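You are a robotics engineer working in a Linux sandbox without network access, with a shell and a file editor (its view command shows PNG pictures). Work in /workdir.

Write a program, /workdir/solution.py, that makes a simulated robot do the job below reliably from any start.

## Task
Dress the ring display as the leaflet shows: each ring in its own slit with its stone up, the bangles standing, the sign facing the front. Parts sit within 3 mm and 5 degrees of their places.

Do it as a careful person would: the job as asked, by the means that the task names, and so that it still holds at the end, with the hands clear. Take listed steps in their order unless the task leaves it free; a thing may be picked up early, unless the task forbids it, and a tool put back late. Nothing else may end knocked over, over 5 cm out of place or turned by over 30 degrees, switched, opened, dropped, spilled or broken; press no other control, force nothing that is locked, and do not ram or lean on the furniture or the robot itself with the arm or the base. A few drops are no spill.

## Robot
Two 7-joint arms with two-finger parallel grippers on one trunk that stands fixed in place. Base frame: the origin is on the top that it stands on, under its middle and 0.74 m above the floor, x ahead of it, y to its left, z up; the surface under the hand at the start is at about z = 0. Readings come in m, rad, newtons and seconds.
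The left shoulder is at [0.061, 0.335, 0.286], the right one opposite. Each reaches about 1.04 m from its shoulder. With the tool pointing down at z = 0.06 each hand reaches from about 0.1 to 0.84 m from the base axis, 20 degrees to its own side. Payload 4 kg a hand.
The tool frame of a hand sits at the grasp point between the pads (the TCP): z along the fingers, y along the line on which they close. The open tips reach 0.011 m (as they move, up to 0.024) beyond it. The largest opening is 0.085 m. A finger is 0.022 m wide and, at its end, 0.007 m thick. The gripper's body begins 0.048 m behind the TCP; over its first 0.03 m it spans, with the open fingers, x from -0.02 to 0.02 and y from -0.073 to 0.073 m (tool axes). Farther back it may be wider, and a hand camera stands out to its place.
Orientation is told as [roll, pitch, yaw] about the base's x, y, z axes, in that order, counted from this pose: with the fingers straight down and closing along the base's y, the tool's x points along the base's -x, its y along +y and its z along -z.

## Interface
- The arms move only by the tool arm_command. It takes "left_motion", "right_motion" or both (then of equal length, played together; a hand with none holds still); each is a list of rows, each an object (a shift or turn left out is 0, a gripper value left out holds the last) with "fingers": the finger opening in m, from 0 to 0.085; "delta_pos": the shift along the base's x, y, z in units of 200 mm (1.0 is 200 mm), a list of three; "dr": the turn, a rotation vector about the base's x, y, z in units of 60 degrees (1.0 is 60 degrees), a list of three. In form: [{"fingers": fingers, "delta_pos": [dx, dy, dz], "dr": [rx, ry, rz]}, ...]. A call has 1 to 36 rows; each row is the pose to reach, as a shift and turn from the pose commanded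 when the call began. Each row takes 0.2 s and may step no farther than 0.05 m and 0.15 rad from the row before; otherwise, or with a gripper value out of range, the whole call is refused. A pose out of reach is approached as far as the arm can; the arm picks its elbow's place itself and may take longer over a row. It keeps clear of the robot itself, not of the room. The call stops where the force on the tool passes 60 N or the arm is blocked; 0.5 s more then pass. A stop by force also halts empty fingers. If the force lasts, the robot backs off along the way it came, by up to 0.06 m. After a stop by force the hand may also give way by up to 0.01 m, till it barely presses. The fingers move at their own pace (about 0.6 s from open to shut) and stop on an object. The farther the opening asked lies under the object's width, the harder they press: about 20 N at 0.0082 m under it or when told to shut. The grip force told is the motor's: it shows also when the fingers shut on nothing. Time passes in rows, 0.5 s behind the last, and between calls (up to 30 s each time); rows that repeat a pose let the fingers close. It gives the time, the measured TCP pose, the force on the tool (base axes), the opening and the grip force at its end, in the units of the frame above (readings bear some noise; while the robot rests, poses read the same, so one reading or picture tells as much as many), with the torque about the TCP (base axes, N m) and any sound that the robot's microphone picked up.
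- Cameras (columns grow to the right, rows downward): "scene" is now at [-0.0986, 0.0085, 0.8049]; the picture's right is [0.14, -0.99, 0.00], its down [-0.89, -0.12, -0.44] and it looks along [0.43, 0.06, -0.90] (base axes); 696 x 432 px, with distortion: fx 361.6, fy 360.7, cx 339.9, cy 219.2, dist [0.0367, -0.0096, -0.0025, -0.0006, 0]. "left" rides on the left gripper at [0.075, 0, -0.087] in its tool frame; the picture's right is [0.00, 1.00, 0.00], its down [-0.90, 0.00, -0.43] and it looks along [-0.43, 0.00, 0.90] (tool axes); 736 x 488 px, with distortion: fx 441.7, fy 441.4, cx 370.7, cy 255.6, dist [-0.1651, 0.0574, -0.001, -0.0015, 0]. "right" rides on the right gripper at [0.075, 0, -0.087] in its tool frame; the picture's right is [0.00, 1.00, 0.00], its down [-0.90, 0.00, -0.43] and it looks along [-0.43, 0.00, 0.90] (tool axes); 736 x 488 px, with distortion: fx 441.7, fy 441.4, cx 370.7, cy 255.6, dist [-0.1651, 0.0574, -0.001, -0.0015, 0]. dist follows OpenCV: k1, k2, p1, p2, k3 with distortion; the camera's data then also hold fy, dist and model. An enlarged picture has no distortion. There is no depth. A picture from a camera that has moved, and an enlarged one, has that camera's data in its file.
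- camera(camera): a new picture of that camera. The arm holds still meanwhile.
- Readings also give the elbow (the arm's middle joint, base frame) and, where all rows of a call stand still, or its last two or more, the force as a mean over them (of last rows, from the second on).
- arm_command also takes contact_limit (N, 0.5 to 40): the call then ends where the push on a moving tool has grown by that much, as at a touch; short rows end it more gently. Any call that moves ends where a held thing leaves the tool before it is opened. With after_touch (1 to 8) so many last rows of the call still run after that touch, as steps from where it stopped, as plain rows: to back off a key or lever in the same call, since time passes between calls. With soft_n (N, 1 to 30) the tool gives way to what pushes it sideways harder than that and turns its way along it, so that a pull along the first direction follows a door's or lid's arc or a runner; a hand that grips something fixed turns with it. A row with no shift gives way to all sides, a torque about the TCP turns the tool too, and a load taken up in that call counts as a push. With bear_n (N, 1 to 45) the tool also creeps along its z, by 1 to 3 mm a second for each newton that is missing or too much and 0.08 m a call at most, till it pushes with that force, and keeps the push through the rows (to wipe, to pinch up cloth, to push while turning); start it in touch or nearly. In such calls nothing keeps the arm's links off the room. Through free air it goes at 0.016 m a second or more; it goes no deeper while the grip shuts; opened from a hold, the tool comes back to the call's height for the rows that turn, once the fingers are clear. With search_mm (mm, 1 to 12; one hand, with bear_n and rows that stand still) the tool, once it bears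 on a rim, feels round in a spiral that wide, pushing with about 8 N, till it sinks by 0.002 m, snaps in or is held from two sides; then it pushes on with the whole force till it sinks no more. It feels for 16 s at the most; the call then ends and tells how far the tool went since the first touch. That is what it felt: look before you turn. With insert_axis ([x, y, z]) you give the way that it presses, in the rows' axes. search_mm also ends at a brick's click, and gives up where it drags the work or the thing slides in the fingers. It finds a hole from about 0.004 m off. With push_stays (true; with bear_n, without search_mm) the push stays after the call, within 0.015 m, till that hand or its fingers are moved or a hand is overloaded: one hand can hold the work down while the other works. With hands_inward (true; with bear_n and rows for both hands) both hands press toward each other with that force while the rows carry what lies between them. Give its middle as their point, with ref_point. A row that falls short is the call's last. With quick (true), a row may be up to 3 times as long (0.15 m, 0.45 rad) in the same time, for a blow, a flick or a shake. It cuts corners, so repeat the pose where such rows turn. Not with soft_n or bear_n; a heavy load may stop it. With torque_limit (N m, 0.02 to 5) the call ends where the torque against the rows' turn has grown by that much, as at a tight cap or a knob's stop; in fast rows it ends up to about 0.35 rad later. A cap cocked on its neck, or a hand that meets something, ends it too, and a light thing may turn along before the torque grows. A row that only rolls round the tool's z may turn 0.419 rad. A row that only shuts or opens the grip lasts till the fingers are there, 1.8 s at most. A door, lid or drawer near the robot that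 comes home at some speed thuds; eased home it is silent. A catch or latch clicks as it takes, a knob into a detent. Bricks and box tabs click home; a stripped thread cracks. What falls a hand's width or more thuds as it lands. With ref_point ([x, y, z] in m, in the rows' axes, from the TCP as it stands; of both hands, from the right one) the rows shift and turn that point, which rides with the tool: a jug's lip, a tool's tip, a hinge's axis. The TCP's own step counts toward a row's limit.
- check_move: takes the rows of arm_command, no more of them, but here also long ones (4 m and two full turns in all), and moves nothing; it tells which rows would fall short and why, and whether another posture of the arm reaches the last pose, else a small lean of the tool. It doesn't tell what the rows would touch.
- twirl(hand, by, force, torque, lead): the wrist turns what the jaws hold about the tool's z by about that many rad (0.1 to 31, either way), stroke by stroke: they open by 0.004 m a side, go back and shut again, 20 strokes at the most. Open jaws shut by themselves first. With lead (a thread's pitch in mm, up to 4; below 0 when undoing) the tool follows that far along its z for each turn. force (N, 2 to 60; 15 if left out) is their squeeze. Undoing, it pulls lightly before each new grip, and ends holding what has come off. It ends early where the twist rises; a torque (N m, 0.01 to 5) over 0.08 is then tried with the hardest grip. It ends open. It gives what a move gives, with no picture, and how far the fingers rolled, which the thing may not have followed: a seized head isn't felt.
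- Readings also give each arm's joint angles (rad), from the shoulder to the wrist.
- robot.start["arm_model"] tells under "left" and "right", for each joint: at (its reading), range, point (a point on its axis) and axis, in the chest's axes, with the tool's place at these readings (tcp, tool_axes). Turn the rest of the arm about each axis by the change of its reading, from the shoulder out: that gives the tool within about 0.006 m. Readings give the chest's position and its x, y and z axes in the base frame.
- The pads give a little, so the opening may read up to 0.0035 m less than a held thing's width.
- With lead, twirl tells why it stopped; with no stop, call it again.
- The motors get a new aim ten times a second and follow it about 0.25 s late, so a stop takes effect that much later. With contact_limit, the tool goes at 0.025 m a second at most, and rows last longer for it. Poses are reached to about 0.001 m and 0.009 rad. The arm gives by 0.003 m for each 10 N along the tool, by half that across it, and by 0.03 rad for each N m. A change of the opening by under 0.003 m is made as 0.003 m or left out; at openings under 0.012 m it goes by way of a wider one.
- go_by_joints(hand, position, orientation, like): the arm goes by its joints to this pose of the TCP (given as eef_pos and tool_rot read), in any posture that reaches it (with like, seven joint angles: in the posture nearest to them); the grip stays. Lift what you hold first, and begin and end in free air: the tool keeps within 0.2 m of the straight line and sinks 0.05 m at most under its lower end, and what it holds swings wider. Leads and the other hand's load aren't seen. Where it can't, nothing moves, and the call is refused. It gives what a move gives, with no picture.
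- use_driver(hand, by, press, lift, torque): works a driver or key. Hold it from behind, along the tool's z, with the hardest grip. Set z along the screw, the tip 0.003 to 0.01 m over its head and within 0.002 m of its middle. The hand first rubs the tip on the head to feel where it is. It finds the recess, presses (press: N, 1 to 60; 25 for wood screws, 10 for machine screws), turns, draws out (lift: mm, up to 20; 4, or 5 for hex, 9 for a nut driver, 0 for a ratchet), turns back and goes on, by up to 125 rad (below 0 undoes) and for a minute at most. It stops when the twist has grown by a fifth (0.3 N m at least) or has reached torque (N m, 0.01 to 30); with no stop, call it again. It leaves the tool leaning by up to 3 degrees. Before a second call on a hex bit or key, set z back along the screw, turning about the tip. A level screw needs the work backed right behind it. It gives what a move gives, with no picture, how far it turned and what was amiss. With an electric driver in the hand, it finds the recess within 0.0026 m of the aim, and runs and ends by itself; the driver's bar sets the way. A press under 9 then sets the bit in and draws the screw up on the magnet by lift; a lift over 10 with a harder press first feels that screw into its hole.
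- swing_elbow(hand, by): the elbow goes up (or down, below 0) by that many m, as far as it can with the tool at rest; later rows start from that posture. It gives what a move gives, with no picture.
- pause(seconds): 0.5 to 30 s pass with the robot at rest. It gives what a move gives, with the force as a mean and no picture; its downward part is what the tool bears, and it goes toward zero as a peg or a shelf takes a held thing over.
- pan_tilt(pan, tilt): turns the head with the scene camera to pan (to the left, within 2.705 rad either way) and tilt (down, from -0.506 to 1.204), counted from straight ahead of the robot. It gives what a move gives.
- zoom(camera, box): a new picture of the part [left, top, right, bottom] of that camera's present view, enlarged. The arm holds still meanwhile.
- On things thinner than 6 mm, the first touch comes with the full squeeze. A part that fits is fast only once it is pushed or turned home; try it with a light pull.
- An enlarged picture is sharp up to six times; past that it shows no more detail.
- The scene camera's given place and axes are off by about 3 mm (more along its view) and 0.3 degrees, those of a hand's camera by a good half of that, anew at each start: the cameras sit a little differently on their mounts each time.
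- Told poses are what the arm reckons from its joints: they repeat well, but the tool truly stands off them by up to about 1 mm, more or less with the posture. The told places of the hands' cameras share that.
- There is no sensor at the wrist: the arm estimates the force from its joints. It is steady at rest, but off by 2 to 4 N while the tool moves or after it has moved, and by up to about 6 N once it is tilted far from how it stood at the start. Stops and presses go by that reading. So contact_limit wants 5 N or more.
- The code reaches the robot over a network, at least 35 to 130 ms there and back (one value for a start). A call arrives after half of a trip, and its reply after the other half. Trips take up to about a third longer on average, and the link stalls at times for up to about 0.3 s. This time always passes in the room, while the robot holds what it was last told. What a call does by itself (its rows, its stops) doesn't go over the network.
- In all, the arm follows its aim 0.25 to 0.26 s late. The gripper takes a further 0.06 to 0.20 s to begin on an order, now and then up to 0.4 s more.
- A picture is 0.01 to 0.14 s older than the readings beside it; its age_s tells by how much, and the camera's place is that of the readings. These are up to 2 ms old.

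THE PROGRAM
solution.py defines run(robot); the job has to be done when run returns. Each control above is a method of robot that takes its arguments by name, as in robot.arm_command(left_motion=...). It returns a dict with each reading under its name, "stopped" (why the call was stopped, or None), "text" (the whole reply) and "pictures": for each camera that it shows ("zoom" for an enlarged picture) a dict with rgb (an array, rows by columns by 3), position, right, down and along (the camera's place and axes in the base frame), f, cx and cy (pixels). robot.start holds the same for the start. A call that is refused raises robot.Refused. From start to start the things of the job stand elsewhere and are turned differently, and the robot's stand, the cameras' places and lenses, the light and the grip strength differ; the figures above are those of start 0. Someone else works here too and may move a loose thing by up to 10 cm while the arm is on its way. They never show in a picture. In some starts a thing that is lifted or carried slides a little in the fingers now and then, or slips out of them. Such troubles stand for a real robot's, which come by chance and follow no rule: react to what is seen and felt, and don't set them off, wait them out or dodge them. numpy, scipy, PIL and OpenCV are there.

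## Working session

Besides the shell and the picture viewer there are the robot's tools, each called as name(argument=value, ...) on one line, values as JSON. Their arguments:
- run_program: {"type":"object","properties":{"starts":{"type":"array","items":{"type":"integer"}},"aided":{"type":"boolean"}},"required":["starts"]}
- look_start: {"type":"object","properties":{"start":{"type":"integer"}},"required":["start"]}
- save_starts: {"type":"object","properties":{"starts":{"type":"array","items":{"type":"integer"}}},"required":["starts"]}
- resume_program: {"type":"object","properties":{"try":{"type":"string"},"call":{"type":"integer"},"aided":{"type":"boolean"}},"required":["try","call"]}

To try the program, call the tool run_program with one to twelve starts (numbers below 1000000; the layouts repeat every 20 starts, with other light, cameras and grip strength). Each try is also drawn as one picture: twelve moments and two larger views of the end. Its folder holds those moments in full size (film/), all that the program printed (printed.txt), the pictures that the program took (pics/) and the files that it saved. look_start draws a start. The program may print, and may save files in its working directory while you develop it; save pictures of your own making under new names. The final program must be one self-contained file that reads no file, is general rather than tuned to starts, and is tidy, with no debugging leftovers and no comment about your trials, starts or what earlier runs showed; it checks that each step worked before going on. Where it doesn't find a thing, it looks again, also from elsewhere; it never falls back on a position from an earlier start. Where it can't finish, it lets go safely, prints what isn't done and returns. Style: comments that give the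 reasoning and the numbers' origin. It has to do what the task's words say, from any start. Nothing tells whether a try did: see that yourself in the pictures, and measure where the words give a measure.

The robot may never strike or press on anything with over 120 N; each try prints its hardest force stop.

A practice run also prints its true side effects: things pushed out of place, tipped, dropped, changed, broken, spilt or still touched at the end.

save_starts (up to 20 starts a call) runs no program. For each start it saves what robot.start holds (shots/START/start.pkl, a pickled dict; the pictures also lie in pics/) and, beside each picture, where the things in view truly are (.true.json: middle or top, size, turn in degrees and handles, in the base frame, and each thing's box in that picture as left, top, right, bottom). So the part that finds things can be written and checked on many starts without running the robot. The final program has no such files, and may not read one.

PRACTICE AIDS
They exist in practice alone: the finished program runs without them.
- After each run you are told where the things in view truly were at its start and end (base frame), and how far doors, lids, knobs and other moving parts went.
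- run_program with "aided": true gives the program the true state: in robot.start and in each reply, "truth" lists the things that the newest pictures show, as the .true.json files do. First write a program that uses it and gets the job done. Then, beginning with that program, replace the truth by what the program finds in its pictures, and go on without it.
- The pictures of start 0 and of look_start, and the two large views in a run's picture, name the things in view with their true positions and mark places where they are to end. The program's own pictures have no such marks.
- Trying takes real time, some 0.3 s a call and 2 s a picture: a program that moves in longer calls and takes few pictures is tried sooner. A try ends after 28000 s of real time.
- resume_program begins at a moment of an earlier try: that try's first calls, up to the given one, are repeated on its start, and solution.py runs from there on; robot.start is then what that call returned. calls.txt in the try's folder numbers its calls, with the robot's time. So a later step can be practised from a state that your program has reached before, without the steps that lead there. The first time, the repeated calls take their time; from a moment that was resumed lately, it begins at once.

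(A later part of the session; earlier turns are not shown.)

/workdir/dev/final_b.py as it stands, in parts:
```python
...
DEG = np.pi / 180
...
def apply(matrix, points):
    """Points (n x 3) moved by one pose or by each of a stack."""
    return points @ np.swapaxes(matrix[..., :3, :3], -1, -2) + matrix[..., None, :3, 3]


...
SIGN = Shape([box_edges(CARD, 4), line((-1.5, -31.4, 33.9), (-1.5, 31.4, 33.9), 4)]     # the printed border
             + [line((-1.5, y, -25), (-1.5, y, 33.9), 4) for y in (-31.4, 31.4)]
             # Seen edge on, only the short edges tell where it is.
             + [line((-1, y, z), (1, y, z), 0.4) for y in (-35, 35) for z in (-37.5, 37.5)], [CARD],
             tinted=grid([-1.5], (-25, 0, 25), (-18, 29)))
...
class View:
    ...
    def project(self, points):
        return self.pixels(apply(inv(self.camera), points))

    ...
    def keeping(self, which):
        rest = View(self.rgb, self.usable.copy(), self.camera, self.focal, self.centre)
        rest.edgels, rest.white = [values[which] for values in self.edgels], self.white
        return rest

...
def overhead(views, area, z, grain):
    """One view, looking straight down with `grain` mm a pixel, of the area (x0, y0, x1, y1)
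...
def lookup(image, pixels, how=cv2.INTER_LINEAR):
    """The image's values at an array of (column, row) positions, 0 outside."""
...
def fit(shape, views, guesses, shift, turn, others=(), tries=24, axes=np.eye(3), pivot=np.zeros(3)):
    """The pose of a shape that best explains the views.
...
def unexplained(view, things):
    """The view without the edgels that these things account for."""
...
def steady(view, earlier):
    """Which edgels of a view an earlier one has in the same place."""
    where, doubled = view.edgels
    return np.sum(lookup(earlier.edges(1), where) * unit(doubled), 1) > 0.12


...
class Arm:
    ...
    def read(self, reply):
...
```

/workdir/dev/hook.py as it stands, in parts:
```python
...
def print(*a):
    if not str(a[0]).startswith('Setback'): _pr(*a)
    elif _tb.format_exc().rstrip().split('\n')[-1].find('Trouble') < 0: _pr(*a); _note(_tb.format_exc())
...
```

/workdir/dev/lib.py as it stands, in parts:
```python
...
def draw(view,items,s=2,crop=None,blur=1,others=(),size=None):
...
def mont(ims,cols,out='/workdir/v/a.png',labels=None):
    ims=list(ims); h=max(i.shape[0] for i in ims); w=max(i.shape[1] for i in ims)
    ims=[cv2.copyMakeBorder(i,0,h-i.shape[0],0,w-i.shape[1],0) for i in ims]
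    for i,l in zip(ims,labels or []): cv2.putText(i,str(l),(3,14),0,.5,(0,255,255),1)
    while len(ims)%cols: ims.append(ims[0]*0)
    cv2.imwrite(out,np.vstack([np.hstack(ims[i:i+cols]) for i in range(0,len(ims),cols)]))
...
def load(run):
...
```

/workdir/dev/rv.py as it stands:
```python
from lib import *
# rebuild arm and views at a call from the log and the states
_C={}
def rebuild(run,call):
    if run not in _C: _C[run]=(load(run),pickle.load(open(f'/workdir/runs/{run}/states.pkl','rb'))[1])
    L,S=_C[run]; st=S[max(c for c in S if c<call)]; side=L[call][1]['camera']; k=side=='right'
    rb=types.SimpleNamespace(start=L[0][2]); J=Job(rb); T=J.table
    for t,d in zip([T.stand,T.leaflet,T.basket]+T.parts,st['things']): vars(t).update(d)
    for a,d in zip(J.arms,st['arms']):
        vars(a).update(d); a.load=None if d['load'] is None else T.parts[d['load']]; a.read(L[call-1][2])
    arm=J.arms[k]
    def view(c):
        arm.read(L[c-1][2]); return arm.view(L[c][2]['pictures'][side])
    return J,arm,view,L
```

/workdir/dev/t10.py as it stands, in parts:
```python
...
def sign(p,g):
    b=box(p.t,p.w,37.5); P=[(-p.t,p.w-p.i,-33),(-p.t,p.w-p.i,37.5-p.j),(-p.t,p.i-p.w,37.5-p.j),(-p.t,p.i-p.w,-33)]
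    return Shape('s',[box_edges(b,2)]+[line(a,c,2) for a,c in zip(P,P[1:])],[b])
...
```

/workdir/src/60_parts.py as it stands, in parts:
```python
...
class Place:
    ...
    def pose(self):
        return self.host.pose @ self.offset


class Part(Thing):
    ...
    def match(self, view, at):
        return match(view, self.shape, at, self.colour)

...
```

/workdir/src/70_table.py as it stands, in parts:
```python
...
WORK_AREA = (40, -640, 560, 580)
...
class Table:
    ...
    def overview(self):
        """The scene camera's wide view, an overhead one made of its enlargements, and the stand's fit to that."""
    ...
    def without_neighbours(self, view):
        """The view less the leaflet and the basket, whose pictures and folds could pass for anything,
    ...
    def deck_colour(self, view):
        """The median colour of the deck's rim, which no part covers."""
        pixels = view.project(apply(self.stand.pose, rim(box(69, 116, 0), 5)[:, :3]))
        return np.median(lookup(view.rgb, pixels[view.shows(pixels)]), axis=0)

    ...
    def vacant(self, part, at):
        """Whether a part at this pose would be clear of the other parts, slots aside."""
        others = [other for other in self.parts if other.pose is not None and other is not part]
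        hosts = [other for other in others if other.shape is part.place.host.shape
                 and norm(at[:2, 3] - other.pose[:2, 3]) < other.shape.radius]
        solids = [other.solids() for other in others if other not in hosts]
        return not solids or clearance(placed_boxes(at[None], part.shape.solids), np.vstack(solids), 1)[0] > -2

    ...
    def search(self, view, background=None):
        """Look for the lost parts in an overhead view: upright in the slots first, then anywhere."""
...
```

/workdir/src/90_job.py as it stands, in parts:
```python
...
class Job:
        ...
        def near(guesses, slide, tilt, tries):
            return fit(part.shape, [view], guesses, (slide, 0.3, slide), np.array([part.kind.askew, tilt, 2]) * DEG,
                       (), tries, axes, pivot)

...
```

```bash
cd /workdir/dev && cat > t60.py <<'E'
from rv import *
run='040_start130'; L=load(run)
def im(c):
    P=L[c][2]['pictures']; p=P[L[c][1].get('camera') if L[c][0]=='camera' else 'zoom']
    return np.ascontiguousarray(p['rgb'][...,::-1])
cs=[int(a) for a in sys.argv[1:]]
mont([cv2.resize(im(c),(552,366),interpolation=cv2.INTER_AREA) for c in cs],3,labels=cs)
E
python t60.py 48 80 139 202 219 304 333 356 446 451 466 486; sed -n 30,50p lib.py; cat ../src/30*
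```

```text
    f=open(glob.glob(f'/workdir/runs/{run}/log.pkl*')[0],'rb'); L=pickle.load(f)
    if isinstance(L,tuple):
        L=[L]
        try:
            while 1: L.append(pickle.load(f))
        except Exception: pass
    for n,k,r in L[1:]:
        if isinstance(r,dict):
            for p in r['pictures'].values(): p['rgb']=cv2.imdecode(p['rgb'],1)
    return L
def hand_views(L,fingers=False):
    rb=types.SimpleNamespace(start=L[0][2]); A={k:Arm(rb,k) for k in ('left','right')}; out=[]; N={}; done=set()
    for k,a in A.items():
        n=a.mount.copy(); n[:3,3]=(75,0,-87.4); N[k]=(n,(a.pose@a.mount-a.pose@n)[:3,3])
    for i,(n,k,r) in enumerate(L):
        if n in('arm_command','pause') and isinstance(r,dict):
            for a in A.values(): a.read(r)
        if n=='camera' and k['camera']!='scene':
            a=A[k['camera']]; p=r['pictures'][a.side]
            if L[i-1][0]!='pause': a.pose=nudged(told_camera(p),-N[a.side][1])@inv(N[a.side][0])
            if a.side not in done and a.gap>80 and a.calibrate(p): done.add(a.side)
# ---------------------------------------------------------------- vision

BLURS = (12, 8, 5, 3, 1.8, 1)   # px; a fit goes from coarse to fine
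CLUTTER = 0.3                   # the edge support that a wrong pose gets by chance
BORDER = np.array([40, 20])     # px; straightening a barrel-shaped picture pushes its rim outward
TINT = 0.25                     # the right colour counts about as much as a clear outline


class View:
    """A picture as an ideal pinhole camera at a known pose would have taken it."""

    def __init__(self, rgb, usable, camera, focal, centre):
        self.rgb, self.usable, self.camera, self.focal = rgb, usable, camera, focal
        self.centre = np.array(centre, float)
        self.white = None   # the colour that the deck's top has for this camera
        self.fields = {}

    @classmethod
    def of(cls, picture, camera=None):
        if camera is None:
            camera = told_camera(picture)
        rgb, focal = picture["rgb"], picture["f"]
        centre = np.array([picture["cx"], picture["cy"]])
        usable = np.full(rgb.shape[:2], 255, np.uint8)
        if "dist" in picture:
            lens = np.array([[focal, 0, centre[0]], [0, picture["fy"], centre[1]], [0, 0, 1]])
            centre = centre + BORDER
            ideal = np.array([[focal, 0, centre[0]], [0, focal, centre[1]], [0, 0, 1]])
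            maps = cv2.initUndistortRectifyMap(lens, np.array(picture["dist"], float), None, ideal,
                                               tuple(rgb.shape[1::-1] + 2 * BORDER), cv2.CV_32FC1)
            rgb = cv2.remap(rgb, *maps, cv2.INTER_CUBIC, borderMode=cv2.BORDER_REPLICATE)
            usable = cv2.remap(usable, *maps, cv2.INTER_NEAREST)
        return cls(rgb, cv2.erode(usable, np.ones((5, 5)), borderValue=0), camera, focal, centre)

    @property
    def eye(self):
        return self.camera[:3, 3]

    @property
    def lens(self):
        return np.array([[self.focal, 0, self.centre[0]], [0, self.focal, self.centre[1]], [0, 0, 1]])

    def pixels(self, local):
        """Where points in the camera's own frame show."""
        return local[..., :2] / np.maximum(local[..., 2:], 1) * self.focal + self.centre

    def project(self, points):
        return self.pixels(apply(inv(self.camera), points))

    def rays(self, pixels):
        flat = (pixels - self.centre) / self.focal
        return np.concatenate([flat, np.ones_like(flat[..., :1])], -1) @ self.camera[:3, :3].T

    def at_height(self, pixels, z):
        rays = self.rays(pixels)
        return self.eye + rays * (z - self.eye[2])[..., None] / np.minimum(rays[..., 2:], -0.05)

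    def shows(self, pixels):
        return lookup(self.usable, pixels, cv2.INTER_NEAREST) > 0

    def blank(self, points, margin=3):
        """Leave out the part of the picture that a convex body covers."""
        local = apply(inv(self.camera), points)
        if local[:, 2].min() > 5:
            hull = cv2.convexHull(np.clip(self.pixels(local), -9999, 9999).astype(np.int32))
            cv2.fillConvexPoly(self.usable, hull, 0)
            cv2.polylines(self.usable, [hull], True, 0, 2 * margin)

    @cached_property
    def edgels(self):
        """Edge points, found to a part of a pixel, with their doubled direction."""
        # Logarithms make an edge in the hand's shadow count like one in the light.
        image = cv2.GaussianBlur(np.log(self.rgb.astype(np.float32) + 20), (0, 0), 0.9)
        gx, gy = (cv2.Scharr(image, -1, dx, 1 - dx, scale=1 / 32) for dx in (1, 0))
        tensor = cv2.GaussianBlur(np.dstack([(gx * gx - gy * gy).sum(2), 2 * (gx * gy).sum(2)]), (0, 0), 0.6)
        strength = np.sqrt(cv2.magnitude(tensor[..., 0].copy(), tensor[..., 1].copy()))
        grain = max(2.5 * np.median(strength), 0.006)
        rows, columns = np.nonzero((strength > 0.6 * grain) & (self.usable > 0))
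        doubled, here = unit(tensor[rows, columns]), strength[rows, columns]
        heading = np.arctan2(doubled[:, 1], doubled[:, 0]) / 2
        across = np.stack([np.cos(heading), np.sin(heading)], 1)
        where = np.stack([columns, rows], 1)
        before, after = lookup(strength, where - across), lookup(strength, where + across)
        ridge = (here > before) & (here >= after)
        offset = 0.5 * (before - after)[ridge] / (before - 2 * here + after)[ridge]
        # The soft rim of a shadow does not stand out from the slope beside it.
        beside = np.minimum(lookup(strength, where - 3 * across), lookup(strength, where + 3 * across))
        weight = 1 / (1 + (grain / np.maximum(here - beside, 1e-4)[ridge]) ** 3)
        return where[ridge] + across[ridge] * offset[:, None], doubled[ridge] * weight[:, None]

    def keeping(self, which):
        rest = View(self.rgb, self.usable.copy(), self.camera, self.focal, self.centre)
        rest.edgels, rest.white = [values[which] for values in self.edgels], self.white
        return rest

    def edges(self, blur):
        """The edgels blurred so that a clear line peaks at 1, as a map of doubled directions."""
        if blur not in self.fields:
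            self.fields[blur] = spread_edgels(*self.edgels, self.usable.shape, blur)
        return self.fields[blur]


def overhead(views, area, z, grain):
    """One view, looking straight down with `grain` mm a pixel, of the area (x0, y0, x1, y1)
    at height z, put together from views that were all taken from the same place."""
    eye = views[0].eye
    width, height = int((area[3] - area[1]) / grain), int((area[2] - area[0]) / grain)
    camera = pose(eye)
    camera[:3, :3] = np.column_stack([-Y, -X, -Z])
    whole = View(None, None, camera, (eye[2] - z) / grain, (np.array(area[:1:-1]) - eye[1::-1]) / grain)
    total, weights = np.zeros((height, width, 3), np.float32), np.zeros((height, width, 1), np.float32)
    for view in views:
        warp = view.lens @ view.camera[:3, :3].T @ camera[:3, :3] @ inv(whole.lens)
        # Each fades out toward its rim, so that unlike exposures leave no seam.
        fade = cv2.distanceTransform(view.usable, cv2.DIST_L2, 3).clip(0, 40) ** 2
        rgb, fade = (cv2.warpPerspective(image, warp, (width, height), flags=how | cv2.WARP_INVERSE_MAP)
                     for image, how in ((view.rgb, cv2.INTER_CUBIC), (fade, cv2.INTER_LINEAR)))
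        total += rgb * fade[..., None]
        weights += fade[..., None]
    whole.rgb = (total / np.maximum(weights, 1e-3)).round().astype(np.uint8)
    whole.white = views[0].white
    whole.usable = cv2.erode((weights[..., 0] > 4).astype(np.uint8), np.ones((5, 5)), borderValue=0)
    return whole


def told_camera(picture):
    camera = pose(np.array(picture["position"]) * 1000)
    axes = np.column_stack([picture[axis] for axis in ("right", "down", "along")])
    camera[:3, :3] = Rotation.from_matrix(axes).as_matrix()
    return camera


def lookup(image, pixels, how=cv2.INTER_LINEAR):
    """The image's values at an array of (column, row) positions, 0 outside."""
    flat = np.clip(pixels, -9, 30000).astype(np.float32).reshape(-1, 2)
    count = len(flat)
    grid = np.resize(flat, (count // 1024 + 1, 1024, 2))    # OpenCV limits a map's width
    values = cv2.remap(image, grid, None, how)
    return values.reshape((-1,) + image.shape[2:])[:count].reshape(pixels.shape[:-1] + image.shape[2:])


def spread_edgels(where, doubled, shape, blur):
    height, width = shape
    image = np.zeros((height * width, 2), np.float32)
    where = np.clip(where, 0, (width - 1.01, height - 1.01))
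    whole, part = where.astype(int), where % 1
    for step in itertools.product((0, 1), repeat=2):
        share = np.where(step, part, 1 - part).prod(1)
        np.add.at(image, (whole + step) @ (1, width), (doubled * share[:, None]).astype(np.float32))
    image = cv2.GaussianBlur(image.reshape(height, width, 2), (0, 0), blur) * np.float32(2.6 * blur)
    return image / np.maximum(norm(image, axis=2, keepdims=True) / np.float32(1.3), 1)


def agreement(edges, normals):
    """How well edge map values back up lines with these normals; 0 from 30 degrees off."""
    nx, ny = normals[..., 0], normals[..., 1]
    along = edges[..., 0] * (nx * nx - ny * ny) + edges[..., 1] * 2 * nx * ny
    return np.maximum(2 * along - np.hypot(edges[..., 0], edges[..., 1]), 0)


class Sighting:
    """A shape's edges as one view would show them, at each of a stack of poses."""

    def __init__(self, view, shape, poses, others=()):
        self.view, self.shape = view, shape
        eyes = apply(inv(poses), view.eye[None])
        points, planes = shape.outline(eyes)
        # An edge that only just peeps out would borrow the support of the edge before it.
        aside = 0.09 * norm(eyes, axis=-1, keepdims=True) * planes
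        self.behind = shape.hides(points, eyes + aside, own=True) | shape.hides(points, eyes - aside, own=True)
        world = apply(poses, points)
        for other in others:
            into = inv(other.pose)
            self.behind |= other.shape.hides(apply(into, world), apply(into, view.eye[None]))
        self.seen = ~self.behind & view.shows(view.project(world))

    def drawn(self, poses):
        """Each edge point's pixel, its normal in the picture, and how many px it moves along
        that normal with a shift and turn of the shape in its own frame."""
        view = self.view
        to_camera = inv(view.camera) @ poses
        points, planes = self.shape.outline(apply(inv(poses), view.eye[None]))
        local = apply(to_camera, points)
        normals = (planes @ np.swapaxes(to_camera[:, :3, :3], 1, 2))[..., :2]
        length = norm(normals, axis=-1, keepdims=True) + 1e-9
        slopes = np.concatenate([planes, np.cross(points, planes)], -1)
        slopes *= view.focal / (np.maximum(local[..., 2:], 1) * length)
        return view.pixels(local), normals / length, slopes

    def measure(self, poses, blur):
        """Each edge point's support, the way to the edge near it in px, and its slopes."""
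        pixels, normals, slopes = self.drawn(poses)
        probes = pixels + np.array([-blur, 0, blur])[:, None, None, None] * normals
        before, here, after = agreement(lookup(self.view.edges(blur), probes), normals)
        # For a blurred line the probes' centroid lies at 0.55 of the way to it.
        way = blur * (after - before) / (before + here + after + 0.05) / 0.55
        return np.minimum(here, 1) * self.seen, way, slopes


@dataclass
class Fit:
    pose: np.ndarray
    quality: float      # mean support of the edges that should show, 0 to 1
    coverage: float     # the share of the shape's edges that should show, summed over views
    evenness: float     # 1 if the support is spread all round; 0 if it is that of some straight edge or corner
    score: float


def evenness(sighting, at, support, seen):
    if not support.any():
        return 0
    pixels, normals = (values[0] @ (1, 1j) for values in sighting.drawn(at[None])[:2])
    # Support along one line gives 1 for the first; that along two sides of a square, 0.6 for the second.
    one_way = abs(np.average(normals ** 2, weights=support))
    one_side = abs(np.average(pixels, weights=support) - pixels[seen].mean()) / (pixels[seen].std() + 1e-6)
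    return np.clip(min(1 - one_way, 0.65 - one_side) / 0.3, 0, 1)


def fit(shape, views, guesses, shift, turn, others=(), tries=24, axes=np.eye(3), pivot=np.zeros(3)):
    """The pose of a shape that best explains the views.

    shift and turn tell how far off a guess may be at its pivot, along and about the axes.
    Many tries start about the guesses and slide down ever less blurred edge maps. Blur
    merges neighbouring edges, so at each step the worse tries start anew near the better.
    """
    guesses = np.reshape(guesses, (-1, 4, 4))
    slack = np.concatenate([np.broadcast_to(shift, 3), np.broadcast_to(turn, 3)])
    scale = max(view.focal / norm(view.eye - guesses[0, :3, 3]) for view in views)
    reach = scale * max(slack[:3].max(), slack[3:].max() * shape.radius / 2)
    blurs = [blur for blur in BLURS if blur <= max(0.7 * reach, 3)]
    random = np.random.default_rng(0)
    poses = origins = guesses

    def strain():
        turns = rotvec(poses @ inv(origins))
        return np.hstack([((poses - origins) @ (*pivot, 1))[:, :3] @ axes, turns @ axes]) / slack

    for blur in blurs:
        which = np.arange(max(tries, len(poses))) % len(poses)
        jitter = random.normal(size=(len(which), 6)) * slack * min(0.9, 2.5 * blur / reach)
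        jitter[:len(poses)] = 0
        poses = nudged(poses[which] @ pose(pivot), jitter[:, :3] @ axes.T, jitter[:, 3:] @ axes.T) @ pose(-pivot)
        origins = origins[which]
        sightings = [Sighting(view, shape, poses, others) for view in views]
        # Neighbouring points err together: a view is worth some 40 separate ones.
        worth = 40 / len(shape.points) / (0.4 * blur) ** 2
        for _ in range(4):
            prior = np.zeros((len(poses), 6, 6))
            prior[:, :3, :3] = prior[:, 3:, 3:] = axes.T @ poses[:, :3, :3]
            prior[:, :3, 3:] = prior[:, :3, :3] @ np.cross(np.eye(3), pivot).T
            prior /= slack[:, None]
            matrix = np.swapaxes(prior, 1, 2) @ prior
            pull = -np.swapaxes(prior, 1, 2) @ strain()[..., None]
            for sighting in sightings:
                support, way, slopes = sighting.measure(poses, blur)
                weighted = np.swapaxes(slopes * (worth * support)[..., None], 1, 2)
                matrix, pull = matrix + weighted @ slopes, pull + weighted @ way[..., None]
            step = np.linalg.solve(matrix, pull)[..., 0]
            poses = poses @ pose(step[:, :3], step[:, 3:])
        supports = [sighting.measure(poses, blur)[0] for sighting in sightings]
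        backed = sum(support.mean(1) for support in supports)
        shown = sum(sighting.seen.mean(1) for sighting in sightings)
        scores = backed - CLUTTER * shown - 0.003 * (strain() ** 2).sum(1)
        # Tries that have met count once.
        order = np.argsort(-scores)
        marks = apply(poses[order], corners(shape.bounds))
        met = norm(marks[:, None] - marks, axis=3).max(2) < 0.5 * blur / scale
        order = order[~np.tril(met, -1).any(1)][:len(poses) // 2]
        poses, origins = poses[order], origins[order]
    best = order[0]
    even = max(evenness(sighting, poses[0], support[best], sighting.seen[best])
               for sighting, support in zip(sightings, supports))
    return Fit(poses[0], backed[best] / max(shown[best], 0.05), shown[best], even, scores[best])


def unexplained(view, things):
    """The view without the edgels that these things account for."""
    where, doubled = view.edgels
    tree, keep = KDTree(where), np.ones(len(where), bool)
    for thing in things:
        sighting = Sighting(view, thing.shape, thing.pose[None])
        pixels, normals, _ = (values[sighting.seen] for values in sighting.drawn(thing.pose[None]))
        pairs = KDTree(pixels).sparse_distance_matrix(tree, 15, output_type="ndarray")
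        point, edgel = pairs["i"], pairs["j"]
        keep[edgel[(abs(np.sum((where[edgel] - pixels[point]) * normals[point], 1)) < 2.2)
                   & (agreement(unit(doubled[edgel]), normals[point]) > 0.5)]] = False
    return view.keeping(keep)


def steady(view, earlier):
    """Which edgels of a view an earlier one has in the same place."""
    where, doubled = view.edgels
    return np.sum(lookup(earlier.edges(1), where) * unit(doubled), 1) > 0.12


def likeness(rgb, colour):
    """How like a colour the values are, from 0 to 1. Shade matters less than hue."""
    ratios = np.log((rgb + np.float32(5)) / np.float32(colour + 5))
    shade = ratios.mean(-1, keepdims=True)
    return np.exp(-(((ratios - 0.7 * shade) / 0.2) ** 2).sum(-1))


def match(view, shape, at, colour):
    """How well a shape at that pose has that colour. A glint may cover some of its tinted points."""
    pixels = view.project(apply(at, shape.tinted))
    values = np.sort(likeness(lookup(view.rgb, pixels), view.white * colour) * view.shows(pixels))
    return values[len(values) // 3:].mean()


def sweep(shape, view, stances, blur, colour=None):
    """Poses of a shape that an overhead view hints at, the likeliest first.

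    The shape's edges slide over the view in each stance (a turn and a height). They are
    drawn anew for each tile of the view, since a thing's sides show more toward the rim.
    """
    stride, (height, width) = max(int(0.8 * blur), 2), view.usable.shape
    scale = view.focal / view.eye[2] / stride
    size = int(view.eye[2] / 6 * scale)
    margin = size + int(3 * shape.radius * scale)
    # One map for each of twelve edge directions, an empty one for hidden points, one for colour.
    edges = view.edges(blur)[::stride, ::stride]
    maps = [np.minimum(agreement(edges, np.float32([np.cos(angle), np.sin(angle)])), 1) - np.float32(CLUTTER)
            for angle in np.arange(12) * np.pi / 12]
    maps.append(0 * maps[0])
    if colour is not None:
        maps.append(np.float32(TINT) * likeness(view.rgb[::stride, ::stride], view.white * colour))
    maps = np.pad(maps, ((0, 0), (margin, margin), (margin, margin)), constant_values=-CLUTTER)
    windows = sliding_window_view(maps, (size, size), (1, 2))

    def slid(which, pixels):
        places = np.clip(np.round(pixels / stride).astype(int) + margin - size // 2, 0,
                         np.array(windows.shape[2:0:-1]) - 1)
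        return np.array([windows[one, at[:, 1], at[:, 0]].mean(0) for one, at in zip(which, places)])

    hints = []
    for corner in itertools.product(range(0, width // stride, size), range(0, height // stride, size)):
        poses = stances.copy()
        poses[:, :3, 3] = view.at_height((np.array(corner) + size // 2) * stride, stances[:, 2, 3])
        sighting = Sighting(view, shape, poses)
        pixels, normals, _ = sighting.drawn(poses)
        directions = np.round(np.arctan2(normals[..., 1], normals[..., 0]) * 12 / np.pi).astype(int) % 12
        scores = slid(np.where(sighting.behind, 12, directions), pixels)
        if colour is not None:
            scores += slid([13] * len(poses), view.project(apply(poses, shape.tinted)))
        best = scores.max(0)
        for row, column in np.argwhere((best == cv2.dilate(best, np.ones((9, 9)))) & (best > 0)):
            hint = stances[scores[:, row, column].argmax()].copy()
            hint[:3, 3] = view.at_height((np.array(corner) + (column, row)) * stride, hint[2, 3])
            hints.append((best[row, column], hint))
    return [hint for _, hint in sorted(hints, key=lambda scored: -scored[0])]

Traceback (most recent call last):
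  File "/workdir/dev/t60.py", line 7, in <module>
    mont([cv2.resize(im(c),(552,366),interpolation=cv2.INTER_AREA) for c in cs],3,labels=cs)
                     ~~^^^
  File "/workdir/dev/t60.py", line 4, in im
    P=L[c][2]['pictures']; p=P[L[c][1].get('camera') if L[c][0]=='camera' else 'zoom']
                             ~^^^^^^^^^^^^^^^^^^^^^^^^^^^^^^^^^^^^^^^^^^^^^^^^^^^^^^^^
KeyError: 'zoom'
```

View /workdir/v/a.png

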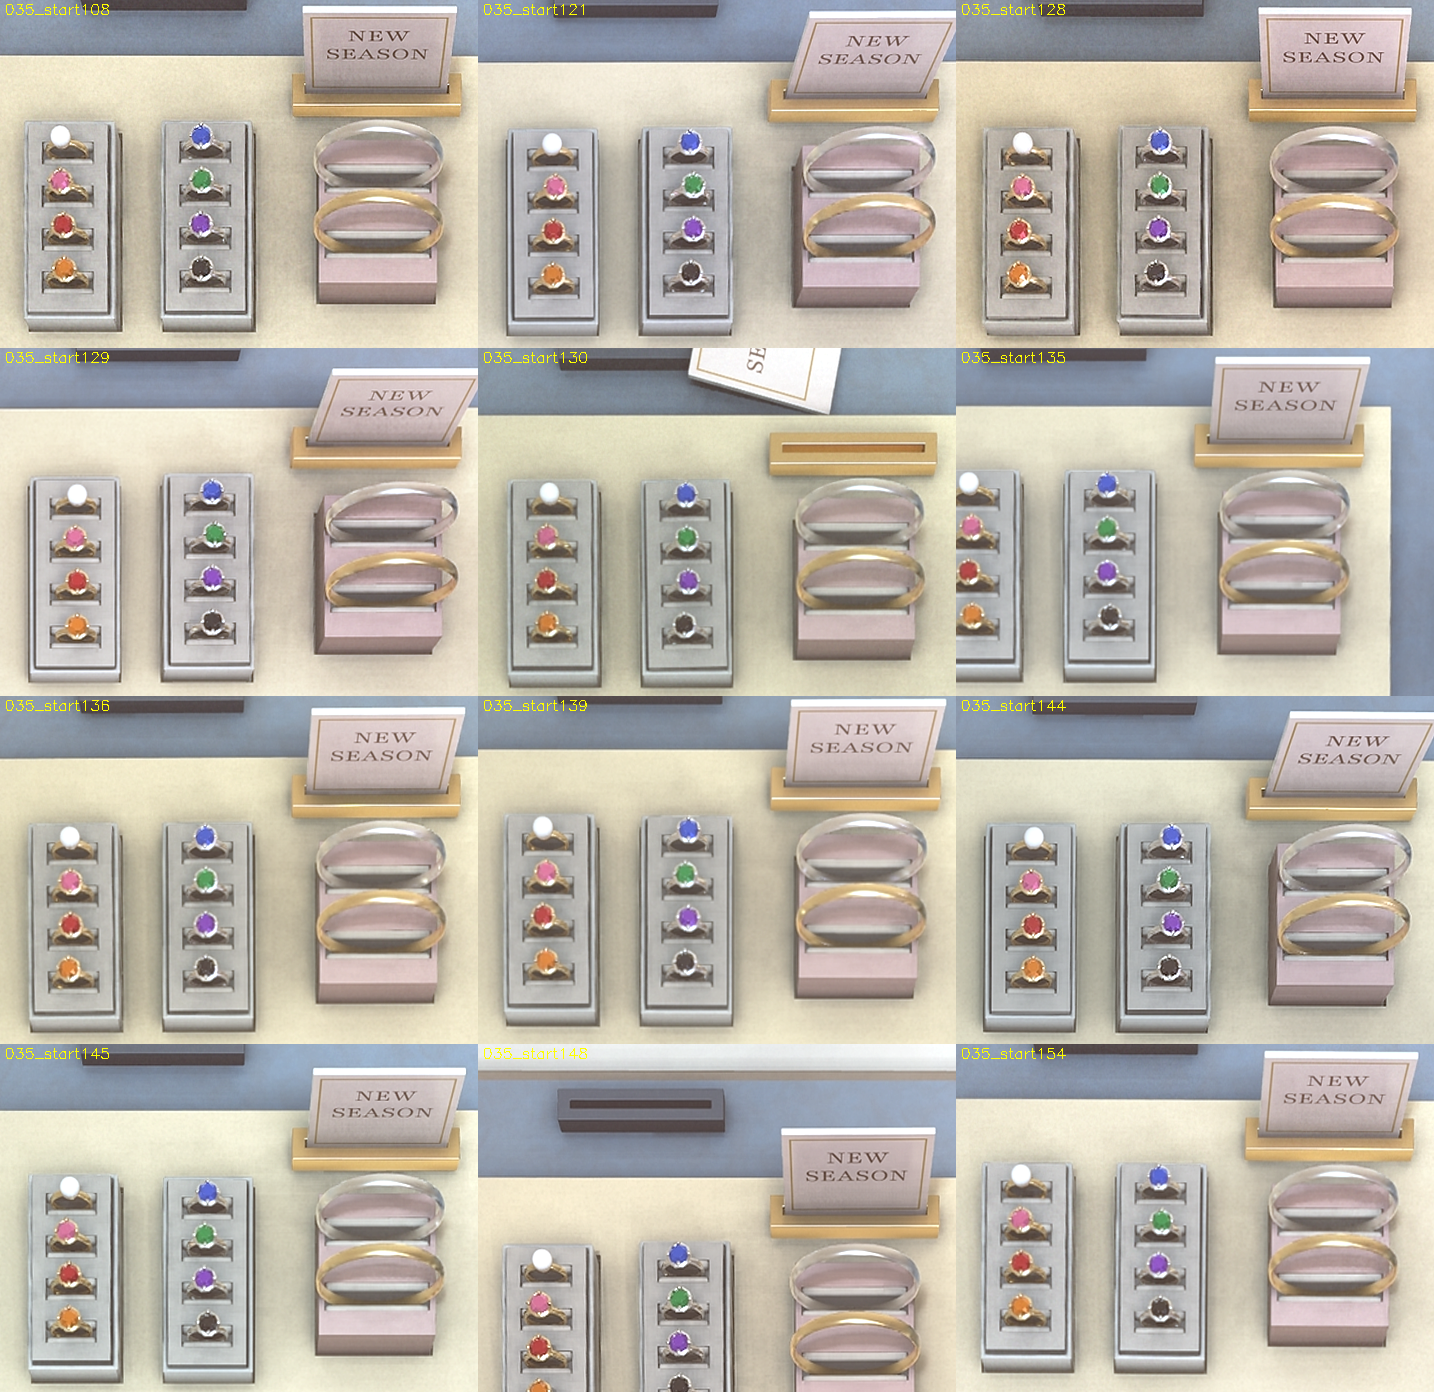

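```bash
cd /workdir/dev && cat > t60.py <<'E'
from rv import *
run=sys.argv[1]; L=load(run); B=pickle.load(open(f'/workdir/runs/{run}/states.pkl','rb'))[0]
def im(c):
    c-=B
    while L[c][0] not in ('camera','zoom'): c-=1
    return np.ascontiguousarray(list(L[c][2]['pictures'].values())[0]['rgb'][...,::-1])
cs=[int(a) for a in sys.argv[2:]]
mont([cv2.resize(im(c),(460,305),interpolation=cv2.INTER_AREA) for c in cs],3,labels=cs)
E
python t60.py 040_start130 48 80 139 202 219 304 333 356 446 451 466 486
```

```text
(no output)
```

View /workdir/v/a.png

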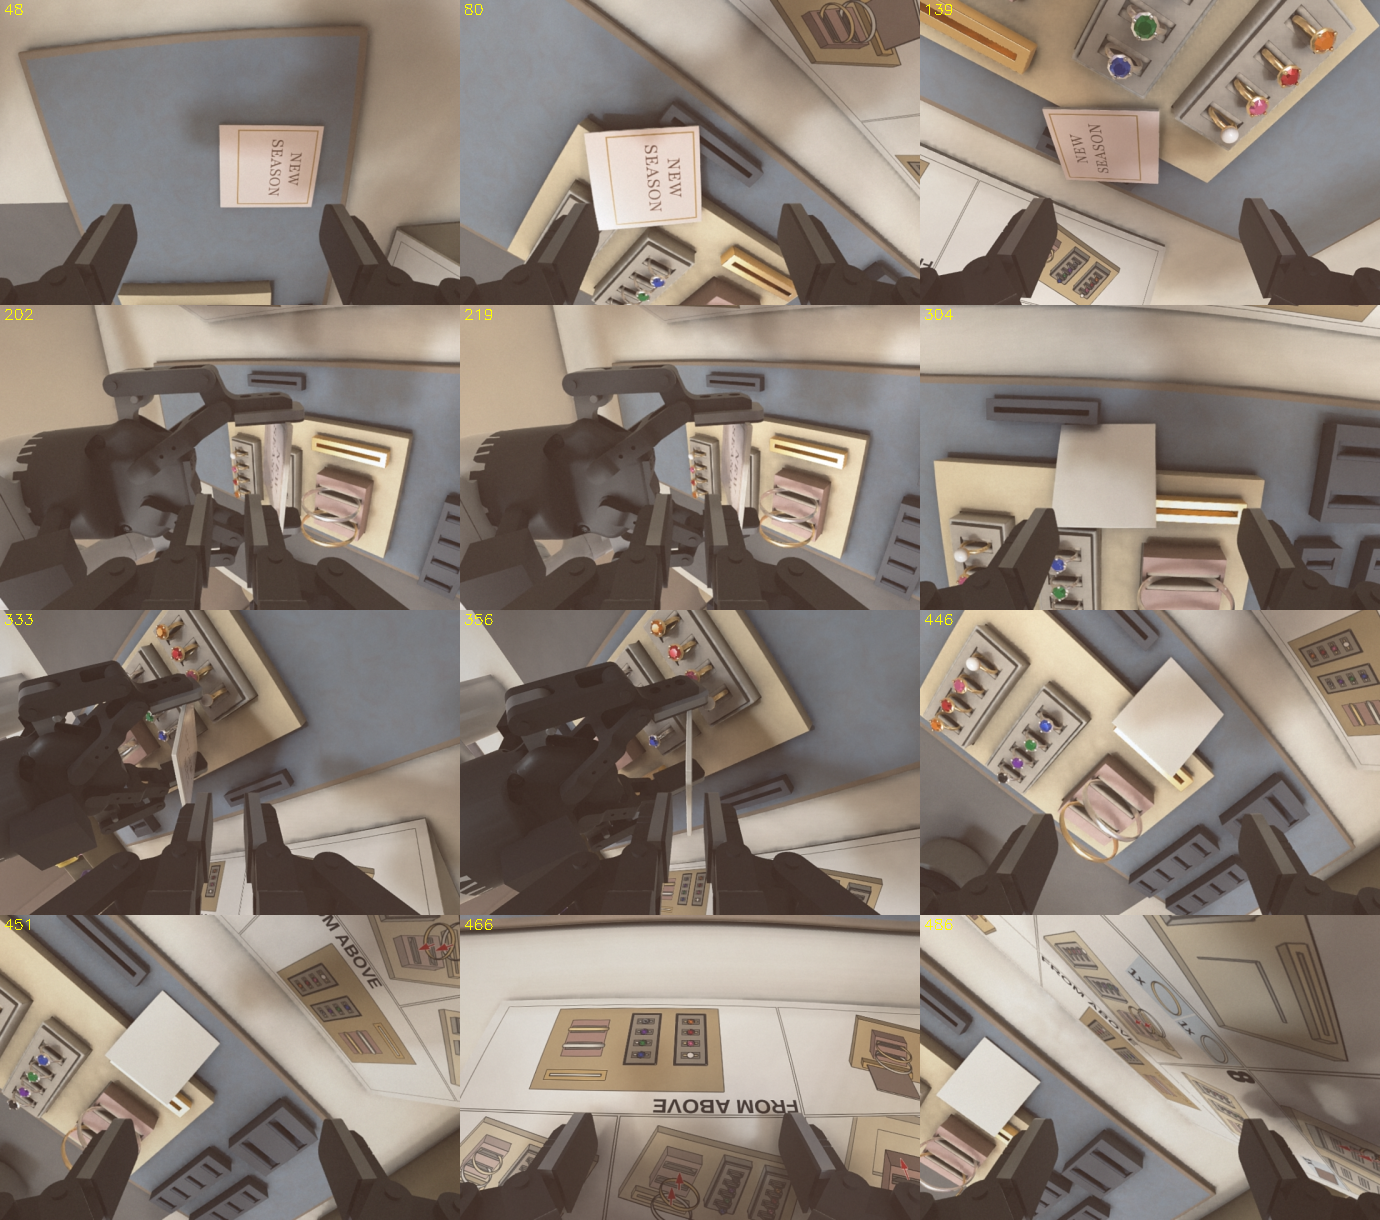

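```bash
cd /workdir/dev && cat > sv.py <<'E'
from rv import *
class Replay:
    def __init__(s,L,c): s.L,s.c,s.start=L,c,L[0][2]
    def __getattr__(s,n):
        def f(**k):
            while s.L[s.c][0]!=n: s.c+=1
            s.c+=1; return s.L[s.c-1][2]
        return f
def state(run,call,L=None):
    L=L or load(run); B,S=pickle.load(open(f'/workdir/runs/{run}/states.pkl','rb'))
    J=Job(Replay(L,0)); T=J.table; st=S[max(c for c in S if c<call)]
    for t,d in zip([T.stand,T.leaflet,T.basket]+T.parts,st['things']): vars(t).update(d)
    for a,d in zip(J.arms,st['arms']):
        vars(a).update(d); a.load=None if d['load'] is None else T.parts[d['load']]
    return J,L,B
def scene(J,L,c):
    T=J.table
    while L[c][0]!='pan_tilt': c-=1
    T.robot=Replay(L,c); wide,view,found=T.overview()
    view.camera=T.stand.pose@inv(found.pose)@view.camera; view=overhead([view],WORK_AREA,20,0.7); view.white=T.deck_colour(view); return view
def hand(J,L,c):
    while L[c][0]!='camera': c-=1
    side=L[c][1]['camera']; arm=J.arms[side=='right']; arm.read(L[c-1][2]); return arm,arm.view(L[c][2]['pictures'][side])
def truth(L,c):
    while L[c][0]!='camera': c-=1
    tr=L[c][2].get('truth') or []; tr=tr['things'] if isinstance(tr,dict) else tr
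    return [((np.array(x['centre'])*1000).round().tolist(),x['tilt']) for x in tr if 'sign' in x['name']]
def sh(T): return 'None' if T is None else '(%.0f %.0f %.0f) n%s up%s'%(*T[:3,3],(-T[:3,0]).round(1),T[:3,2].round(1))
E
cat > t61.py <<'E'
from sv import *
import lib
run='040_start130'; J,L,B=state(run,440); T=J.table; sign=T.parts[-1]
v0=scene(J,L,20-B); bg=unexplained(v0,T.parts[:-1])
v=scene(J,L,440-B)
w=Table.weigh
def wl(s,p,view,g,*a,**k):
    e,f=w(s,p,view,g,*a,**k); print('  ',sh(g),'->',sh(f.pose),'e%.2f q%.2f c%.2f v%.2f m%.2f'%(e,f.quality,f.coverage,f.evenness,p.match(view,f.pose)),s.vacant(p,f.pose)); return e,f
Table.weigh=wl
sign.pose=None; T.search(v,bg); print(sh(sign.pose))
P=pose((353,-55,25),-65*DEG*Y)
f=fit(SIGN,[v],P,3,5*DEG,T.near(P[:3,3],sign),60); print('true',sh(f.pose),f.quality,f.coverage,f.evenness,sign.match(v,f.pose),lookup(v.rgb,v.project(apply(f.pose,SIGN.tinted)))/v.white)
fresh=T.without_neighbours(v.keeping(~steady(v,bg))); rest=unexplained(fresh,[T.stand]+T.parts[:-1])
mont([draw(x,[(SIGN,f.pose)],crop=30,size=400) for x in (v,rest)],2)
E
python t61.py | cut -c1-190
```

```text
   (383 40 47) n[-1. -0. -0.] up[0. 0. 1.] -> (383 40 47) n[-1. -0.  0.] up[0. 0. 1.] e-inf q0.01 c0.64 v0.00 m0.54 True
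   (380 40 47) n[-1.  -0.  -0.1] up[-0.1  0.   1. ] -> (380 40 47) n[-1.  -0.  -0.1] up[-0.1  0.   1. ] e-inf q0.01 c0.64 v0.00 m0.54 True
   (386 40 47) n[-1.  -0.   0.1] up[0.1 0.  1. ] -> (385 40 46) n[-1.  -0.   0.1] up[0.1 0.  1. ] e-inf q0.01 c0.63 v0.00 m0.55 True
   (320 -68 63) n[-1. -0. -0.] up[0. 0. 1.] -> (320 -69 63) n[-1. -0. -0.] up[-0.   0.2  1. ] e-inf q0.05 c0.66 v0.00 m0.51 True
   (317 -68 63) n[-1.  -0.  -0.1] up[-0.1  0.   1. ] -> (317 -68 63) n[-1.  -0.  -0.1] up[-0.1  0.   1. ] e-inf q0.01 c0.63 v0.00 m0.73 True
   (323 -68 63) n[-1.  -0.   0.1] up[0.1 0.  1. ] -> (322 -68 62) n[-1.   0.   0.2] up[0.2 0.  1. ] e-inf q0.12 c0.69 v0.24 m0.67 True
   (344 -54 45) n[-1. -0. -0.] up[0. 0. 1.] -> (344 -53 45) n[-1.   0.1 -0.1] up[-0.1  0.2  1. ] e0.13 q0.34 c0.74 v0.55 m0.45 True
   (360 -18 60) n[-0. -1. -0.] up[0. 0. 1.] -> (363 -19 61) n[ 0. -1.  0.] up[0.1 0.  1. ] e0.15 q0.31 c0.41 v0.00 m0.62 True
   (296 -18 61) n[-0. -1. -0.] up[0. 0. 1.] -> (296 -16 61) n[ 0. -1. -0.] up[ 0. -0.  1.] e0.21 q0.16 c0.42 v0.00 m0.83 True
   (328 -54 41) n[-0.3 -0.   1. ] up[1.  0.  0.3] -> (325 -55 40) n[-0.3 -0.   1. ] up[1.  0.  0.3] e0.07 q0.26 c0.58 v0.64 m0.34 True
   (328 -18 61) n[-0. -1. -0.] up[0. 0. 1.] -> (328 -18 61) n[ 0. -1.  0.] up[-0.  0.  1.] e0.20 q0.17 c0.42 v0.00 m0.79 True
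   (423 -58 9) n[-0. -0. -1.] up[-0. -1.  0.] -> (423 -58 9) n[ 0. -0. -1.] up[-0. -1.  0.] e0.16 q0.30 c0.25 v0.21 m0.64 True
   (283 -18 60) n[-0. -1. -0.] up[0. 0. 1.] -> (282 -15 60) n[-0.1 -1.   0. ] up[-0.  0.  1.] e0.21 q0.21 c0.76 v0.00 m0.83 True
   (279 -17 60) n[ 0.  1. -0.] up[0. 0. 1.] -> (278 -15 60) n[ 0.1  1.  -0. ] up[0. 0. 1.] e0.21 q0.13 c0.45 v0.00 m0.84 True
   (281 17 95) n[ 1. -0. -0.] up[0. 0. 1.] -> (283 16 95) n[ 1.   0.  -0.1] up[0.1 0.  1. ] e0.21 q0.13 c0.49 v0.00 m0.82 True
   (277 -51 81) n[ 1. -0. -0.] up[0. 0. 1.] -> (277 -51 81) n[ 1. -0. -0.] up[ 0.  -0.1  1. ] e0.20 q0.08 c0.47 v0.00 m0.81 False
   (358 -32 60) n[ 0.3  0.9 -0. ] up[0. 0. 1.] -> (358 -31 60) n[ 0.4  0.9 -0. ] up[-0.  0.  1.] e0.16 q0.18 c0.55 v0.00 m0.62 True
   (225 387 12) n[ 0.3 -0.1 -1. ] up[ 0.9 -0.2  0.3] -> (224 386 12) n[ 0.3 -0.  -0.9] up[ 0.9 -0.1  0.3] e0.23 q0.04 c0.41 v0.00 m0.93 True
   (332 -51 65) n[-1.   0.1 -0.1] up[-0.1  0.2  1. ] -> (331 -51 65) n[-1.   0.1 -0.1] up[-0.1  0.1  1. ] e-inf q0.36 c0.82 v0.50 m0.46 True
   (224 385 14) n[ 0.3 -0.  -0.9] up[ 0.9 -0.1  0.3] -> (224 385 14) n[ 0.3  0.  -0.9] up[ 0.9 -0.1  0.3] e-inf q0.03 c0.37 v0.00 m0.94 True
   (278 -15 60) n[ 0.1  1.  -0. ] up[0. 0. 1.] -> (278 -15 60) n[ 0.1  1.  -0. ] up[-0.  0.  1.] e-inf q0.17 c0.51 v0.00 m0.84 True
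   (383 40 47) n[-1. -0. -0.] up[0. 0. 1.] -> (383 40 47) n[-1. -0.  0.] up[0. 0. 1.] e-inf q0.01 c0.64 v0.00 m0.54 True
   (380 40 47) n[-1.  -0.  -0.1] up[-0.1  0.   1. ] -> (380 40 47) n[-1.  -0.  -0.1] up[-0.1  0.   1. ] e-inf q0.01 c0.64 v0.00 m0.54 True
   (386 40 47) n[-1.  -0.   0.1] up[0.1 0.  1. ] -> (385 40 46) n[-1.  -0.   0.1] up[0.1 0.  1. ] e-inf q0.01 c0.63 v0.00 m0.55 True
   (320 -68 63) n[-1. -0. -0.] up[0. 0. 1.] -> (320 -69 63) n[-1. -0. -0.] up[-0.   0.2  1. ] e-inf q0.05 c0.66 v0.00 m0.51 True
   (317 -68 63) n[-1.  -0.  -0.1] up[-0.1  0.   1. ] -> (317 -68 63) n[-1.  -0.  -0.1] up[-0.1  0.   1. ] e-inf q0.01 c0.63 v0.00 m0.73 True
   (323 -68 63) n[-1.  -0.   0.1] up[0.1 0.  1. ] -> (322 -68 62) n[-1.   0.   0.2] up[0.2 0.  1. ] e-inf q0.12 c0.69 v0.24 m0.67 True
None
true (351 -55 26) n[-0.4  0.  -0.9] up[-0.9 -0.   0.4] 0.6074205867612947 0.4950980392156863 1.0 0.441459 [[1.09 1.17 1.35]
 [1.07 1.16 1.34]
 [1.08 1.17 1.35]
 [1.09 1.17 1.35]
 [1.1  1.18 1.36]
 [1.09 1.17 1.35]]
```

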